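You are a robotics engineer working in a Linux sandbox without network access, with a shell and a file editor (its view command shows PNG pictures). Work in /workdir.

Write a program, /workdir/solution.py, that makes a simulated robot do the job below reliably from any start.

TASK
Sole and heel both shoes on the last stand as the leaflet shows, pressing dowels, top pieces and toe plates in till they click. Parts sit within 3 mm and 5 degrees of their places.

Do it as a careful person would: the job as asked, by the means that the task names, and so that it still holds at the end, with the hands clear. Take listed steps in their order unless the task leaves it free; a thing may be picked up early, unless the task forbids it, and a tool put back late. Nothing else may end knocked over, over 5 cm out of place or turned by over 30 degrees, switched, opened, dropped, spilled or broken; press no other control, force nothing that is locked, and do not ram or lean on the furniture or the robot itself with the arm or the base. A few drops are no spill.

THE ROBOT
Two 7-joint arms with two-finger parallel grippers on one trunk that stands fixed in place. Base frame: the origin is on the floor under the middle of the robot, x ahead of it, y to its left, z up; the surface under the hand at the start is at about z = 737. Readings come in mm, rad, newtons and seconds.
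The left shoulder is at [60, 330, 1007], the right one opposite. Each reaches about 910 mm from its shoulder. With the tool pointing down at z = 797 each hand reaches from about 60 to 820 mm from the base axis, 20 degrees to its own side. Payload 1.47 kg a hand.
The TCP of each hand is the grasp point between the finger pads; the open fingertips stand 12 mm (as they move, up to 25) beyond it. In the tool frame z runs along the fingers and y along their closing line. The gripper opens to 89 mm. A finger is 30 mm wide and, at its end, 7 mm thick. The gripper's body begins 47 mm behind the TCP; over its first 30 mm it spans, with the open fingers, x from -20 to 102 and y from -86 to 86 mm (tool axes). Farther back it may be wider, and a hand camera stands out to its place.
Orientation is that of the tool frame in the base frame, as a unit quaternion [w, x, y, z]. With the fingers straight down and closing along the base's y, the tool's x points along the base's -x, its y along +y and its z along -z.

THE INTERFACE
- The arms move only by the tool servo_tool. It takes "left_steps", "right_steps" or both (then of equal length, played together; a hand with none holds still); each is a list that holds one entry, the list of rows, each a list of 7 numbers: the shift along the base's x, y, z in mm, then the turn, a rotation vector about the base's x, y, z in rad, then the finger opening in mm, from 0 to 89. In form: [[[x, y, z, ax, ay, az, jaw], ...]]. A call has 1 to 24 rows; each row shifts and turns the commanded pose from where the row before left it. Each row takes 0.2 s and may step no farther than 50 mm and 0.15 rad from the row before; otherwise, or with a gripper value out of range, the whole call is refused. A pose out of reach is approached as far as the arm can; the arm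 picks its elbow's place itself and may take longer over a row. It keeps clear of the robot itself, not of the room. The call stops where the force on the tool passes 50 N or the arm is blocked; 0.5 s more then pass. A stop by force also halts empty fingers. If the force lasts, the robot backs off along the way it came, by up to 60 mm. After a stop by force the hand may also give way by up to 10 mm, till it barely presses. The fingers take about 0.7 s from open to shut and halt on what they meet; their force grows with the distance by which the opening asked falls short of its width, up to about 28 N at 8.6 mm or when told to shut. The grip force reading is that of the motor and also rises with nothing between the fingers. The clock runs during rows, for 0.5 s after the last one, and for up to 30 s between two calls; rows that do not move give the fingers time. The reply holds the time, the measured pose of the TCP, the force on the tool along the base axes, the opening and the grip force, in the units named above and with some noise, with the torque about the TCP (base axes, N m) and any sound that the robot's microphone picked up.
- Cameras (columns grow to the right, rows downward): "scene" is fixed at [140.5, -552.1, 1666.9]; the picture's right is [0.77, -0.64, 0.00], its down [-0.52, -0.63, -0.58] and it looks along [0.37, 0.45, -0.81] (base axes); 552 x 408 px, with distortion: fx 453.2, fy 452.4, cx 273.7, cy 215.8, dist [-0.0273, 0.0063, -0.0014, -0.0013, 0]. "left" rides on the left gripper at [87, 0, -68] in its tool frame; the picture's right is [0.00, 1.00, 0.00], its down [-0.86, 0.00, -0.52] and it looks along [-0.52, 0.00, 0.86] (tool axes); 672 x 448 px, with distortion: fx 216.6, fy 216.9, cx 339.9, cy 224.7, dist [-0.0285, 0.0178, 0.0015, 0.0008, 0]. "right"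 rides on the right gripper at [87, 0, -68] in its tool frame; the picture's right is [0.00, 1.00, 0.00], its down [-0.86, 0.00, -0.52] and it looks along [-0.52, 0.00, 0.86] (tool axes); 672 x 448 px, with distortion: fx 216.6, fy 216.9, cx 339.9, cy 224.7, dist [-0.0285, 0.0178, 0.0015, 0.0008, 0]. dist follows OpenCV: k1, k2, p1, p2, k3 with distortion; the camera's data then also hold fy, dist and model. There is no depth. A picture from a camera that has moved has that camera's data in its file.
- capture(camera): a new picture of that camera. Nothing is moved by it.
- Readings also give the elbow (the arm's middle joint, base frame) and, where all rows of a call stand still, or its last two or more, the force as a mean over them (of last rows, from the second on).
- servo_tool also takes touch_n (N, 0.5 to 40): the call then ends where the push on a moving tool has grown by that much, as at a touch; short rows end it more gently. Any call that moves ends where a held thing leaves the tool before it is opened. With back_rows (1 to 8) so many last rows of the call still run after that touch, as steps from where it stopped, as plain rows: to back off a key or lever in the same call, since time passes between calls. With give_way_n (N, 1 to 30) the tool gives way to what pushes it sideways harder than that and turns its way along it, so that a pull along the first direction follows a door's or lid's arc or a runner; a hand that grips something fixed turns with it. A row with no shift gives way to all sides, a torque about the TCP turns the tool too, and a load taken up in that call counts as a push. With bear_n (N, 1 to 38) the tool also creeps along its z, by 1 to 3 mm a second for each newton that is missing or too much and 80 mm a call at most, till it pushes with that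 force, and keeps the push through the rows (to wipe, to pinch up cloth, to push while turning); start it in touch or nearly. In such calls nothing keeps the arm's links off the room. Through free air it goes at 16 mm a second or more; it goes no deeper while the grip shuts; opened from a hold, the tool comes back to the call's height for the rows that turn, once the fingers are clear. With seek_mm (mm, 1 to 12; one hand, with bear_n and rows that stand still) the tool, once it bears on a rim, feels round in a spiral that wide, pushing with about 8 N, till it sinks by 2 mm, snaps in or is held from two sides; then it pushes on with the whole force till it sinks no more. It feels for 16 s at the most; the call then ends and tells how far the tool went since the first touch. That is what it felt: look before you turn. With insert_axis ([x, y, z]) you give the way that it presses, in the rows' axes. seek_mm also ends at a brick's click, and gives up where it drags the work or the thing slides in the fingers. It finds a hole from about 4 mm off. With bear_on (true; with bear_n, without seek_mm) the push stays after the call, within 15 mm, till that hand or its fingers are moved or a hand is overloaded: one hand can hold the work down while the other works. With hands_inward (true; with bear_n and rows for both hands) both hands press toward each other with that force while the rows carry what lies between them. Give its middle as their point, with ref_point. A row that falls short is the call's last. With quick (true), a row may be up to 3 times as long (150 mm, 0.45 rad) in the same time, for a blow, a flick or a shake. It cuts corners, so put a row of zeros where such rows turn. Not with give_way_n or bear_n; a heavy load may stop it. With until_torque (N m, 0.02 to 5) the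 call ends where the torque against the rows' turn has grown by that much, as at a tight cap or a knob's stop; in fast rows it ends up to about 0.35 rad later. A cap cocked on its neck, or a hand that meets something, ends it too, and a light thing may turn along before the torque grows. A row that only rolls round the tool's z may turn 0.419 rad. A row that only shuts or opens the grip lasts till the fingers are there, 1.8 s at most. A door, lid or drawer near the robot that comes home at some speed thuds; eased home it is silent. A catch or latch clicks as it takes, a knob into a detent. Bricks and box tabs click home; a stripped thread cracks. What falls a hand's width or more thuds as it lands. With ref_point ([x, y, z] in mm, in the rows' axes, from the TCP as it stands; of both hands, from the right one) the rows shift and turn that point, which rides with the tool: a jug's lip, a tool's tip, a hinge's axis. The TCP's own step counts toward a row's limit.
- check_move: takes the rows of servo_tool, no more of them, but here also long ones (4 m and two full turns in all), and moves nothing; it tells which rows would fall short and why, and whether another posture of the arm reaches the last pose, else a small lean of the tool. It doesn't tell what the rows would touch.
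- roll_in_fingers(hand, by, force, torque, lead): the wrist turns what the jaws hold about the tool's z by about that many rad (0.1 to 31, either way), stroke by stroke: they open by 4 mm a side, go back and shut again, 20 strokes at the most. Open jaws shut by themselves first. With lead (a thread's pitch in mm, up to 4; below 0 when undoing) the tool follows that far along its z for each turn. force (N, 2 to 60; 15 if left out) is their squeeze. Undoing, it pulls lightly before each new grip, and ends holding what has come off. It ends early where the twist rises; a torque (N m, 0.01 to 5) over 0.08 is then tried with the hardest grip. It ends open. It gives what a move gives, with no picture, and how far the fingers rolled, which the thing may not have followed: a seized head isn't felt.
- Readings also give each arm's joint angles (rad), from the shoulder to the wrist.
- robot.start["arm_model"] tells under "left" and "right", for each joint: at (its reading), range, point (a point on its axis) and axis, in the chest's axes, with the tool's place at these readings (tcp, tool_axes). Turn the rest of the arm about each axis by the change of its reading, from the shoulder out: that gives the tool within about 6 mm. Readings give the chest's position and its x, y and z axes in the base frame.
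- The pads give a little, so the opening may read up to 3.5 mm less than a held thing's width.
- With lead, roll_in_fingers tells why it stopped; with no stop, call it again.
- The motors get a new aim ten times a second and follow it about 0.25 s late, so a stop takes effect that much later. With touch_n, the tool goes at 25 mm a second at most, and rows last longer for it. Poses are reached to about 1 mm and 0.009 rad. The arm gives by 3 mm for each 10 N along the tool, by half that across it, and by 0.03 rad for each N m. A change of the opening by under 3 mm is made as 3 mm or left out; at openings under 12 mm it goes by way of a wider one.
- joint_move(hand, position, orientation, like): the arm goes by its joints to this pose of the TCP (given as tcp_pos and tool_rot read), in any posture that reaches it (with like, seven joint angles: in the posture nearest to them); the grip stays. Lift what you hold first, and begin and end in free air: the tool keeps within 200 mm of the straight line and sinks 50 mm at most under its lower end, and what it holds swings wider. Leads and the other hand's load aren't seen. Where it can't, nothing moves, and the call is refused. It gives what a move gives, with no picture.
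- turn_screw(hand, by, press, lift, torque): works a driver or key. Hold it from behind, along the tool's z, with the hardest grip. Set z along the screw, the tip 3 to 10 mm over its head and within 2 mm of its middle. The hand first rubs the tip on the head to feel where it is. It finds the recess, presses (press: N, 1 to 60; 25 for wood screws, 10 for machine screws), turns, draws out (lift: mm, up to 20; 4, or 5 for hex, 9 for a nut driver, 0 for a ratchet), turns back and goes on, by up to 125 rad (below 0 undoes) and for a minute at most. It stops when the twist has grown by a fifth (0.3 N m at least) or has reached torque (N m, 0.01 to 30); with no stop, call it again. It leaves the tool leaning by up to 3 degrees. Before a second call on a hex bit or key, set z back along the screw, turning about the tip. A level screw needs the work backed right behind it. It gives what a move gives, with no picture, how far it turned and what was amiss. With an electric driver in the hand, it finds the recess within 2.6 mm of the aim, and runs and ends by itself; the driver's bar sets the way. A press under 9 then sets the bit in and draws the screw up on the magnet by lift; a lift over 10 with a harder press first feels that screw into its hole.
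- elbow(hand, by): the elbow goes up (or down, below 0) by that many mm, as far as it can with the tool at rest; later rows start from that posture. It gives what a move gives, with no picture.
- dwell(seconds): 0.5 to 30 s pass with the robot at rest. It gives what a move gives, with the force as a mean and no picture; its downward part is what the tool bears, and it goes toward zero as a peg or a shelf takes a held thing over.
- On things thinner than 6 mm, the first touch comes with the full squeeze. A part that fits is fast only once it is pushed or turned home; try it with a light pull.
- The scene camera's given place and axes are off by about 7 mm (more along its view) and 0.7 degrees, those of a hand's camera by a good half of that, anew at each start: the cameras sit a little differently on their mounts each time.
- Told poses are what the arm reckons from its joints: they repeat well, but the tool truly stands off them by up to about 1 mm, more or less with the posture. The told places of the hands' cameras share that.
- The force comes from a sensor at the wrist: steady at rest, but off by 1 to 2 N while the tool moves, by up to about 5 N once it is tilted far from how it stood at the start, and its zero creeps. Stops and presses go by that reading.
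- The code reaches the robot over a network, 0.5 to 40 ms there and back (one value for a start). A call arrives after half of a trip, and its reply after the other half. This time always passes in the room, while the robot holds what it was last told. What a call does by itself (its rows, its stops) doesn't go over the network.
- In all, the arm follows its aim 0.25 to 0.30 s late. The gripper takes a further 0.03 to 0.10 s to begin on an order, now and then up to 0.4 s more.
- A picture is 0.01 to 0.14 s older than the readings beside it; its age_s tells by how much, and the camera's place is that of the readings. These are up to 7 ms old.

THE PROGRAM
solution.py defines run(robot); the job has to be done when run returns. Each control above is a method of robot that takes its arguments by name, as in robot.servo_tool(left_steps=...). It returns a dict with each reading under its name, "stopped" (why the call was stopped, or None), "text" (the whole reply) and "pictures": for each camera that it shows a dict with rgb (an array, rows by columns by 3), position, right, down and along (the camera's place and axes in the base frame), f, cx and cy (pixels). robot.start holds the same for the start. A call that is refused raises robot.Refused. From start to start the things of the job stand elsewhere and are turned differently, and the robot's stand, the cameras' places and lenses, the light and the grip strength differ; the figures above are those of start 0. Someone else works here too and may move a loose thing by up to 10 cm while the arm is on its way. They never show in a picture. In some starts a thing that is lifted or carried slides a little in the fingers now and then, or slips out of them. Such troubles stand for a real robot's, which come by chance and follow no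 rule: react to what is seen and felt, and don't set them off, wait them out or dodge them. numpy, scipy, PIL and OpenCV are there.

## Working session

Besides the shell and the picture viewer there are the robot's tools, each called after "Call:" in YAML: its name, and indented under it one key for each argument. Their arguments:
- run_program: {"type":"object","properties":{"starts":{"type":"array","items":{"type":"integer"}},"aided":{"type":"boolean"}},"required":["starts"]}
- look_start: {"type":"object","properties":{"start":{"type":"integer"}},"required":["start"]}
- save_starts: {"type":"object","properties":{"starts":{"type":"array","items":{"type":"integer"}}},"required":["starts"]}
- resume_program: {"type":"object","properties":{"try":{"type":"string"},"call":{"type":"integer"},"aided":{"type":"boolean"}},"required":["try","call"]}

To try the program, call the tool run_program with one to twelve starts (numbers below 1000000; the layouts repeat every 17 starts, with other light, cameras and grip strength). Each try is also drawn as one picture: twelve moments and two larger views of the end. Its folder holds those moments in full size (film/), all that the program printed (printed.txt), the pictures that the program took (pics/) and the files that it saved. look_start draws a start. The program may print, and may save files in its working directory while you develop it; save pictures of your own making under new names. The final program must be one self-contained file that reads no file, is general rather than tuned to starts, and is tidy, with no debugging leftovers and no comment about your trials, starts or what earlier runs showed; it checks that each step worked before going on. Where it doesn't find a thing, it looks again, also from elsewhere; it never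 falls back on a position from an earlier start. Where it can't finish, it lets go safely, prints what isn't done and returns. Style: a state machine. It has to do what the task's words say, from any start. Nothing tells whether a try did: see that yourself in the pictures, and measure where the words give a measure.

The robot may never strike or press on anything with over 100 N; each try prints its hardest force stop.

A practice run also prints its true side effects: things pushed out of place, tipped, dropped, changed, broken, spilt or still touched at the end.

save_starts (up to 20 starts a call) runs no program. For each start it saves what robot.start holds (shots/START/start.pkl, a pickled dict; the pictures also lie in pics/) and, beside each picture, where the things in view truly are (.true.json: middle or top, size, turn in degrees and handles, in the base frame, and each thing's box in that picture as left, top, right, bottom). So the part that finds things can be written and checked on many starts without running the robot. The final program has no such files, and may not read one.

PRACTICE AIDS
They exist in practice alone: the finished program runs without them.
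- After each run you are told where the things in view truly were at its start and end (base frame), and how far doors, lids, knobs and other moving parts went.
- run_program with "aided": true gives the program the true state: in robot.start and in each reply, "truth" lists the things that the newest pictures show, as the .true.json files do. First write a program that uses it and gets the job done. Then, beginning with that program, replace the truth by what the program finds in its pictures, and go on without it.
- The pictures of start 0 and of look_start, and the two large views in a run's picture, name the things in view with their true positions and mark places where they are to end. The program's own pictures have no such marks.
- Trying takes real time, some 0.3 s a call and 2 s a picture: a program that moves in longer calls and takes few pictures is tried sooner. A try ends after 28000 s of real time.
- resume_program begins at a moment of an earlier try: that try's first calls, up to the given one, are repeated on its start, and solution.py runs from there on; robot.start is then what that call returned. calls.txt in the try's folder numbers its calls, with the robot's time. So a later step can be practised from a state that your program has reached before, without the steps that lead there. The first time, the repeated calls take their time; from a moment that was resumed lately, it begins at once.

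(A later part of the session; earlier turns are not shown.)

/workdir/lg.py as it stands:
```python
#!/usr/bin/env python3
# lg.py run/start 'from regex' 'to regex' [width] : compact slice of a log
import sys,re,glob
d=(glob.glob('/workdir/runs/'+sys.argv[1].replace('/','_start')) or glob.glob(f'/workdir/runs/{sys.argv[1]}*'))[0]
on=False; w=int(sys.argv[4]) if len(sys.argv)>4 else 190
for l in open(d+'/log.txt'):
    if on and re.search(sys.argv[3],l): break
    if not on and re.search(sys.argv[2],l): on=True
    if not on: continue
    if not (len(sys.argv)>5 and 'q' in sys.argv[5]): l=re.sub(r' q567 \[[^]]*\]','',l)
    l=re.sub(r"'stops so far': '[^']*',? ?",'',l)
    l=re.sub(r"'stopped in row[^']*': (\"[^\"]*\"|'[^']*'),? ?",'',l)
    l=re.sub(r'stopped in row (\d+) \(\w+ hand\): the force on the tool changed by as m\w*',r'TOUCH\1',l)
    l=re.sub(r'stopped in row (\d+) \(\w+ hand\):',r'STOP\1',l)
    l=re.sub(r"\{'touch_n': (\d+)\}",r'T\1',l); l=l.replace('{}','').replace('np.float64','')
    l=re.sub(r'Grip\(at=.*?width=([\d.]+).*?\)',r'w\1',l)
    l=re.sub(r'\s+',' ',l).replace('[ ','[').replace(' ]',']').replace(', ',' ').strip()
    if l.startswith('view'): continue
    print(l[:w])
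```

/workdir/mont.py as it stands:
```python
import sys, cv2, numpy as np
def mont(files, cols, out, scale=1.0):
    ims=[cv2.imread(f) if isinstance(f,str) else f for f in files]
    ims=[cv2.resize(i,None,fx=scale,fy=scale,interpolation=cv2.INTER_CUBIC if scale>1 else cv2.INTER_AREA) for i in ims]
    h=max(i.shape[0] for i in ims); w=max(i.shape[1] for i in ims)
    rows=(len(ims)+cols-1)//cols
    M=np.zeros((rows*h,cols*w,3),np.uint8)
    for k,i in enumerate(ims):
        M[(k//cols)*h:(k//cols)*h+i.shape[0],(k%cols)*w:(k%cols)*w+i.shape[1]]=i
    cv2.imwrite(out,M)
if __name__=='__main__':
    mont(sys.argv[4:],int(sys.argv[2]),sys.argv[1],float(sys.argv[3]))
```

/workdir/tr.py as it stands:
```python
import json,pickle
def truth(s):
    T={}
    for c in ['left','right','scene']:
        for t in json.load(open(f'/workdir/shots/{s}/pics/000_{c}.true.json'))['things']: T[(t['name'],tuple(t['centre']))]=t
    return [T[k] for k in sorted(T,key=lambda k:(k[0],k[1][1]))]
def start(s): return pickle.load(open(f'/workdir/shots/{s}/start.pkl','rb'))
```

```bash
cd /workdir && ./lg.py 053/68 '== find \[13\]' 'NOTHING' 170 2>/dev/null | grep -v '^== \(find\|plan\|recover\)' | head -64;  ./sm.py 053/68 -a 250 | sed -n 10,14p
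```

```text
#409 t823 l 21 [-46.7 340. 111.1] j46 -> [370.8 440.6 1028.4] F [0.0 0.2 -0.2] o 46.1 g 0.0 E-12/53/370
#410 t824 l elbow {'hand': 'left' 'by': 14.263866472140535} -> [370.8 440.2 1028.1] F [-0.1 -0.1 -0.1] o 46.1 g 0.0 E-12/53/369
#411 t825 l elbow {'hand': 'left' 'by': 14.221011265551851} -> [370.8 440.2 1028.2] F [0.2 0.3 0.0] o 46.1 g 0.1 E-12/53/369
#412 t826 l elbow {'hand': 'left' 'by': 14.219690027634442} -> [370.8 440.2 1028.2] F [0.2 0.3 0.0] o 46.1 g 0.0 E-12/53/369
== approach [13] pale lift right call 412 real 889
plan right cost 58 w64.0 (False 180 0 0) pick [552.4 -245.92 776.32] yaw 86.7 tilt 180.0 put [407.23 -20.11 898.67] yaw 85.9 tilt 180.0
#413 t830 r 19 [234.24 146.9 -196.] j77 -> [603.8 -293.0 831.1] F [-0.2 -0.2 -0.2] o 76.8 g 0.1 E2/8/475
fit pale lift v[76] q0.15 s1.00 [539.92 -247.66 760.59] yaw 1.5 tilt 0.1 d [1.53 -1.39 -1.47] [0.03 -0.1 4.78]
>>> Setback: the pale lift is not where it was
== search [13] pale lift right call 414 real 892
#415 t832 r 5 [-55.4 22.72 28.21] j89 -> [548.2 -270.1 859.5] F [0.3 -0.1 -0.1] o 88.8 g 0.1 E-0/1/415
#417 t834 r 11 [-36.43 -22.45 -15.82] j89 -> [511.8 -293.2 843.6] F [0.4 -0.3 -0.2] o 88.8 g 0.1 E0/2/324
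fit mat v[77 78] q0.21 s0.11 [544.33 306.24 745.02] yaw -5.5 tilt 0.0 d [0.04 0.42 0.09] [-0.03 -0. 0.02]
fit mat v[77 78] q0.29 s0.11 [544.51 307.93 744.94] yaw -6.2 tilt 0.0 d [0.21 2.11 0.] [-0. 0. -0.75]
fit mat v[77 78] q0.18 s0.65 [453.16 -248.09 744.77] yaw -3.5 tilt 0.0 d [-0.3 -0.15 0.03] [0. 0. -0.1]
fit mat v[77 78] q0.48 s0.63 [455.42 -254.68 745.06] yaw 1.5 tilt 0.1 d [1.96 -6.74 0.32] [0.04 0.04 4.89]
locate pale lift v[77 78] 2.6s [538.99 -274.55 752.38] yaw -3.1 tilt 166.1
locate toe plate v[77 78] 0.5s
== approach [13] pale lift right call 418 real 930
plan right cost 37 w0.0 (False 0 0 0) pick [593.98 -314.57 776.35] yaw -48.1 tilt 180.0 put [567.28 -284.79 776.35] yaw -48.1 tilt 180.0
>>> HOLD r 37 0 (0 0 0 0) via slide
#419 t869 r 18 [11.19 -24.58 -12.25] j13 -> [523.1 -317.7 830.9] F [0.1 -0.1 -0.2] o 12.7 g 0.1 E2/8/394
fit pale lift v[79] q0.97 s0.73 [538.74 -274.3 752.02] yaw -3.1 tilt 166.1 d [-0.25 0.25 -0.37] [0.06 0.04 -0.02]
#421 t871 r 7 [70.65 3.32 -32.98] j13 -> [593.4 -314.4 797.8] F [0.0 -0.2 -0.2] o 12.7 g 0.1 E4/14/459
fit pale lift v[79 80] q0.96 s0.43 [538.77 -274.06 752.02] yaw -3.1 tilt 166.1 d [0.03 0.24 0.02] [-0.01 -0.07 -0.01]
== slide [13] pale lift right call 422 real 951
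#423 t872 r 3 [0. 0. 0.] j0 -> [593.4 -314.3 797.8] F [0.4 0.0 0.0] o 0.0 g 23.0 E4/14/459
#424 t875 r 11 [-0.02 0.25 -21.92] j0 T3 -> [593.8 -314.7 779.5] F [0.0 0.0 0.2] o 0.0 g 22.5 E4/15/459 TOUCH11
#425 t876 r 2 [0. 0. 1.] j0 -> [593.8 -314.9 780.6] F [-0.1 0.0 -0.3] o 0.0 g 22.8 E4/15/459
#426 t879 r 14 [-26.48 29.3 0.] j0 T10 -> [566.9 -285.2 780.5] F [-0.1 0.0 -0.4] o 0.0 g 22.7 E3/13/434
#427 t880 r 4 [0. 0. 20.] j0 -> [566.9 -284.7 800.3] F [-0.1 -0.1 -0.2] o 0.0 g 22.3 E3/12/435
== start_afresh [13] pale lift right call 427 real 962
== survey [13] pale lift right call 427 real 962
#428 t883 r 11 [-103.62 3.24 167.84] j89 -> [462.9 -282.0 968.5] F [0.2 -0.1 -0.1] o 88.8 g 0.3 E-2/12/308
#430 t887 r 13 [-16.59 49.29 -3.65] j89 -> [446.4 -232.9 965.4] F [0.0 0.0 -0.2] o 88.8 g 0.0 E-5/27/284
fit leaflet v[81 82] q0.96 s0.37 [658.92 -285.56 742.36] yaw -2.9 tilt 60.0 d [-1.29 10.42 0.69] [0.1 -0.05 -2.76]
locate sole v[81 82] 0.3s
locate top piece v[81 82] 0.6s [340.35 -370.3 761.16] yaw -1.4 tilt 15.3
locate dark lift v[81 82] 0.6s [338.61 -265.02 751.23] yaw 0.8 tilt 2.5 [439.95 -267.88 755.24] yaw -4.1 tilt 6.8
locate pale lift v[81 82] 0.7s [526.26 -254.91 752.4] yaw -5.1 tilt 0.0
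locate cork filler v[81 82] 0.2s
locate shank v[81 82] 0.5s
locate toe plate v[81 82] 3.2s [638.16 -459.15 747.84] yaw 40.7 tilt 49.0
locate dowel v[81 82] 2.8s
== approach [13] pale lift right call 431 real 977
plan right cost 91 w53.5 (False 0 0 0) pick [562.12 -258.09 768.73] yaw -5.1 tilt 180.0 put [429.22 -21.39 900.58] yaw -4.0 tilt 180.0
>>> HOLD r 91 54 (0 0 0 0)
#432 t899 r 11 [66.04 -75.99 -141.66] j66 -> [512.4 -309.4 823.0] F [0.1 0.0 -0.3] o 66.0 g 0.0 E4/16/381
fit pale lift v[83] q0.94 s0.67 [525.68 -254.91 752.62] yaw -5.1 tilt 0.1 d [-0.59 -0. 0.21] [0.12 0.02 -0.]
#434 t901 r 7 [49.16 51.23 -34.07] j66 -> [561.6 -257.6 788.8] F [0.0 0.3 -0.1] o 66.0 g 0.1 E8/32/433
fit pale lift v[83 84] q0.96 s0.95 [526.13 -255.23 752.67] yaw -5.2 tilt 0.2 d [0.46 -0.35 0.1] [-0.28 -0.15 -0.07]
fit pale lift v[83 84] q0.96 s1.00 [526.11 -255.24 752.68] yaw -5.2 tilt 0.0 d [-0.03 -0. -0.01] [-0.01 -0.03 -0.]
== grasp [13] pale lift right call 435 real 986
#436 t902 r 6 [0.37 -0.64 -19.81] j66 T5 -> [561.3 -258.5 774.9] F [-0.3 -0.2 1.3] o 66.0 g 0.4 E8/34/431 TOUCH5
#437 t904 r 3 [0. 0. 10.] j66 -> [561.5 -258.6 784.7] F [0.0 -0.1 -0.3] o 66.0 g 0.0 E8/32/432
>>> Setback: the fingers do not get round the part
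== approach [13] pale lift right call 437 real 992
plan right cost 91 w53.5 (False 0 0 0) pick [561.95 -258.47 769.04] yaw -5.2 tilt 180.0 put [429.22 -21.39 900.58] yaw -4.0 tilt 180.0
>>> HOLD r 91 54 (0 0 0 0)
#438 t906 r 4 [-49.34 -50.59 39.32] j66 -> [512.4 -309.6 823.9] F [0.2 0.0 -0.3] o 66.0 g 0.0 E4/17/382
fit pale lift v[85] q0.93 s0.67 [525.71 -255.1 752.62] yaw -5.1 tilt 0.1 d [-0.39 0.15 -0.05] [0.07 -0.04 0.03]
#440 t908 r 7 [49.12 51.24 -34.9] j66 -> [561.7 -258.4 789.2] F [0.4 -0.2 0.0] o 66.0 g 0.0 E7/31/432
fit pale lift v[85 86] q0.94 s0.95 [526.01 -255.23 752.88] yaw -5.2 tilt 0.1 d [0.3 -0.15 0.27] [-0.07 -0.03 -0.05]
fit pale lift v[85 86] q0.94 s0.84 [526.05 -255.22 752.93] yaw -5.2 tilt 0.0 d [0.03 0. 0.03] [-0.01 -0.03 -0.04]
  8 sole L #287: | sh 1.1 | seen 0.93 [0.2 0.7 0.1] [0.0 0.0 0.3] | before 0.4
  9 sole R #307: | slid [2.2 -0.4 -1.6] [-1.4 -8.5 1.1] | wiggle 3.1 | sh 1.9 | seen 0.9 [-0.4 -2.5 0.2] [-0.0 0.1 -1.6] | before 0.6
  10 dark lift R #333: | Setback: the dark lift is not where it was | SEARCH | sh 1.1 | seen 0.84 [0.0 -0.1 0.3] [0.1 -0.0 -0.0] | before 0.2
  11 dark lift L #363: | sh 0.5 | seen 0.9 [-0.1 -0.3 0.1] [0.0 -0.0 0.1] | before 0.2
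  12 pale lift L #389: | sh 0.7 | seen 0.93 [-0.0 -0.7 0.6] [0.2 -0.0 -0.4] | before -0.0
```

```bash
cd /workdir && ./lg.py 053/68 '== approach \[9\]' '== grasp \[10' 170 2>/dev/null | grep -v '^== \(find\|plan\|recover\)' | grep -v 'elbow\|fit sole v\[6[0-9]\] q0.[0-7]' | cut -c1-150 | head -64; python3 off.py 2 1 053/68:58- 62- 77 81
```

```text
== approach [9] sole right call 311 real 704
plan right cost 66 w54.5 (False 0 8 0) pick [422.2 -135.17 782.76] yaw -3.4 tilt 176.5 put [457.77 -20.99 893.98] yaw -4.1 tilt 176.5
#312 t641 r 17 [1.03 251.5 -191.4] j62 -> [371.4 -187.4 834.2] F [0.4 0.0 -0.2] o 61.9 g 0.2 E2/12/264
fit sole v[57] q0.95 s0.57 [357.24 -134.09 760.4] yaw -3.2 tilt 0.8 d [-0.4 0.31 -1.27] [-0.68 0.29 0.14]
#314 t643 r 7 [49.39 52.96 -33.02] j62 -> [420.9 -134.4 801.1] F [-0.1 0.1 -0.5] o 61.9 g 0.0 E-1/6/326
fit sole v[57 58] q0.95 s0.65 [357.15 -134.27 760.41] yaw -3.4 tilt 1.1 d [-0.13 -0.49 0.33] [-0.38 -0.16 -0.19]
fit sole v[57 58] q0.92 s0.65 [357.16 -134.44 760.49] yaw -3.4 tilt 0.1 d [0.01 -0.16 0.08] [-0.08 0.08 0.05]
== grasp [9] sole right call 315 real 709
#316 t645 r 6 [0.86 -0.6 -19.32] j62 T5 -> [421.5 -135.2 781.6] F [0.2 0.0 -0.2] o 61.9 g 0.0 E-2/10/326
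#317 t647 r 7 [0. 0. 0.] j42 -> [421.6 -135.1 781.6] F [0.0 0.4 -1.0] o 53.5 g 23.1 E-2/10/327
#318 t649 r 5 [-0.12 -0.09 29.79] j42 -> [421.9 -134.9 812.1] F [0.1 0.0 -1.2] o 53.5 g 23.1 E-1/5/330
== carry [9] sole right call 318 real 715
#319 t652 r 14 [35.72 114.41 118.46] j42 -> [456.9 -20.9 929.9] F [0.3 0.0 -0.9] o 53.5 g 23.3 E-3/11/448
== align [9] sole right call 319 real 718
fit sole v[59] q0.25 s0.58 [392.54 -20.23 908.62] yaw -3.6 tilt 0.1 d [0.03 -0. -0.02] [-0.04 0.04 0.64]
fit sole v[59] q0.35 s0.59 [392.65 -17.96 906.78] yaw -4.8 tilt 0.8 d [0.02 0.02 -2.19] [0.08 0.79 -0.63]
fit sole v[59] q0.37 s0.60 [392.72 -16.87 906.42] yaw -5.5 tilt 1.2 d [0.01 -0.08 -1.33] [0.05 1.23 -1.3]
fit sole v[59] q0.36 s0.60 [392.75 -16.58 904.75] yaw -5.7 tilt 0.7 d [-0.02 -0.1 0.03] [-0.02 0.65 -1.48]
fit sole v[59] q0.72 s0.59 [395.4 -17.41 922.06] yaw -5.5 tilt 8.7 d [2.24 -0.45 -1.66] [-0.79 8.61 -1.19]
fit sole v[59] q0.49 s0.61 [393.55 -12.95 909.12] yaw -7.4 tilt 3.0 d [0.3 0.32 -1.44] [1.34 2.68 -3.27]
fit sole v[59] q0.54 s0.58 [394.7 -15.31 917.39] yaw -6.5 tilt 6.2 d [6.52 -0.65 0.14] [0.05 6.19 -2.31]
fit sole v[59] q0.47 s0.60 [393.69 -13.31 909.86] yaw -7.3 tilt 3.2 d [-4.44 0.58 -2.55] [1.1 3.02 -3.12]
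>>> slid [2.24 -0.45 -1.66] [-1.46 -8.54 1.1]
fit shoes v[59] q0.00 s0.00 [393.31 -18.88 861.24] yaw -4.0 tilt 0.0 d [0. 0. 0.] [0. 0. 0.]
== insert [9] sole right call 320 real 719
#321 t654 r 6 [-4.18 -0.37 -17.5] j42 T6 -> [453.5 -20.8 912.4] F [0.3 0.1 -1.1] o 53.5 g 22.9 E-1/5/408
#322 t656 r 3 [-0.29 -0.18 0.16] j42 T6 -> [452.7 -21.4 912.6] F [0.4 0.2 -1.0] o 53.5 g 23.3 E-1/5/406
#323 t658 r 8 [0. 0. -7.5] j42 T4 -> [453.7 -21.1 906.0] F [0.9 -0.5 -0.4] o 53.5 g 23.9 E-2/7/404
#324 t660 r 14 [0. 0. -25.] j42 T8 -> [453.3 -21.6 895.0] F [-0.1 -1.6 -1.0] o 53.5 g 22.8 E-2/8/401 TOUCH10
#325 t662 r 8 [-0.29 0.5 -14.84] j42 T8 -> [453.3 -22.1 886.3] F [0.1 -2.1 0.0] o 53.3 g 23.2 E-2/9/397 TOUCH8
>>> wiggle 3.1
#326 t665 r 10 [0. 0. 0.] j42 {'bear_n': 11 'give_way_n': 1} -> [452.8 -22.7 885.0] F [-0.6 -1.5 10.3] o 53.3 g 24.1 E-2/8/390
#327 t667 r 10 [0. 0. 0.] j42 {'bear_n': 1 'give_way_n': 1} -> [452.7 -22.7 885.1] F [0.5 0.6 0.1] o 53.3 g 24.5 E-2/9/393
>>> short sole 1.9
== release [9] sole right call 327 real 735
#328 t669 r 7 [0. 0. 0.] j62 -> [452.7 -23.0 884.9] F [0.5 0.1 -0.4] o 62.4 g 0.0 E-2/9/393
#329 t671 r 4 [0.2 0.15 22.3] j62 -> [453.2 -22.4 907.1] F [0.5 0.3 -0.4] o 62.4 g 0.1 E-1/5/400
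== inspect [9] sole right call 329 real 738
fit sole v[60] q0.90 s0.75 [393.05 -18.56 866.66] yaw -5.6 tilt 0.1 d [-0.49 -2.56 0.25] [-0.02 0.1 -1.62]
fit shoes v[60] q0.79 s0.07 [393.11 -18.7 861.26] yaw -4.0 tilt 0.0 d [-0.2 0.17 0.02] [0. 0. -0.]
>>> seen 0.9 [-0.49 -2.56 0.25] [-0.02 0.1 -1.62]
== press [9] sole right call 330 real 738
#331 t672 r 6 [-8.26 2.62 0.04] j36 -> [444.8 -19.8 907.5] F [0.4 0.1 -0.3] o 36.5 g 0.0 E-3/11/433
#332 t675 r 11 [0.11 0.01 -20.29] j36 T4 -> [445.3 -19.6 893.7] F [0.2 0.2 -0.4] o 36.5 g 0.1 E-3/13/429 TOUCH10
>>> before 0.6
#333 t676 r 3 [0. 0. 14.] j36 -> [445.2 -20.6 907.8] F [0.4 0.1 -0.5] o 36.5 g 0.0 E-3/11/433
== next_step [9] sole right call 333 real 743
== approach [10] dark lift right call 333 real 744
plan right cost 59 w64.0 (False 180 0 0) pick [452.81 -240.03 776.6] yaw 86.5 tilt 180.0 put [407.28 -19.85 892.47] yaw 86.0 tilt 180.0
#334 t683 r 24 [59.74 -267.71 -76.18] j77 -> [504.6 -288.6 832.1] F [0.6 0.1 -0.2] o 76.3 g 0.0 E-0/1/378
#335 t684 r 2 [0. 0. 0.] j77 -> [504.0 -288.4 831.4] F [0.3 0.0 -0.4] o 76.3 g 0.0 E-0/1/377
fit dark lift v[61] q0.17 s1.00 [439.68 -243.01 761.6] yaw 8.1 tilt 0.2 d [0.71 -1.03 -0.82] [0.08 0.23 11.57]
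>>> Setback: the dark lift is not where it was
== search [10] dark lift right call 336 real 749
#337 t686 r 5 [-56.46 23.71 27.79] j89 -> [448.4 -264.8 858.7] F [0.4 0.1 -0.4] o 88.8 g 0.1 E0/1/317
#339 t691 r 24 [-12.16 36.97 0.24] j89 -> [436.7 -228.3 859.7] F [0.4 0.1 -0.4] o 88.8 g 0.1 E5/23/303
#340 t693 r 5 [-2.03 6.16 0.04] j89 -> [434.1 -222.9 858.7] F [0.1 0.4 -0.7] o 88.8 g 0.1 E6/27/304
fit mat v[62 63] q0.38 s0.08 [544.06 306. 744.95] yaw -5.5 tilt 0.0 d [-0.24 0.18 0.01] [-0.01 -0. -0.]
fit mat v[62 63] q0.37 s0.08 [538.57 301.38 744.93] yaw -3.2 tilt 0.0 d [-5.72 -4.44 -0.] [-0. 0. 2.26]
fit mat v[62 63] q0.14 s0.63 [453.84 -248.36 744.64] yaw -3.4 tilt 0.0 d [0.38 -0.42 -0.09] [-0.01 -0.02 -0.01]
fit mat v[62 63] q0.46 s0.62 [454.76 -243.31 745.05] yaw 1.5 tilt 0.0 d [1.3 4.62 0.31] [-0.02 0. 4.86]
locate dark lift v[62 63] 2.7s [338.86 -265.37 751.7] yaw 1.0 tilt 0.0 [439.94 -269.03 750.62] yaw -3.3 tilt 169.2
locate toe plate v[62 63] 0.0s
#342 t700 r 17 [-64.2 -217. 168.3] j89 -> [370.5 -440.8 1027.2] F [0.2 0.1 -0.4] o 88.8 g 0.1 E-8/35/368
```

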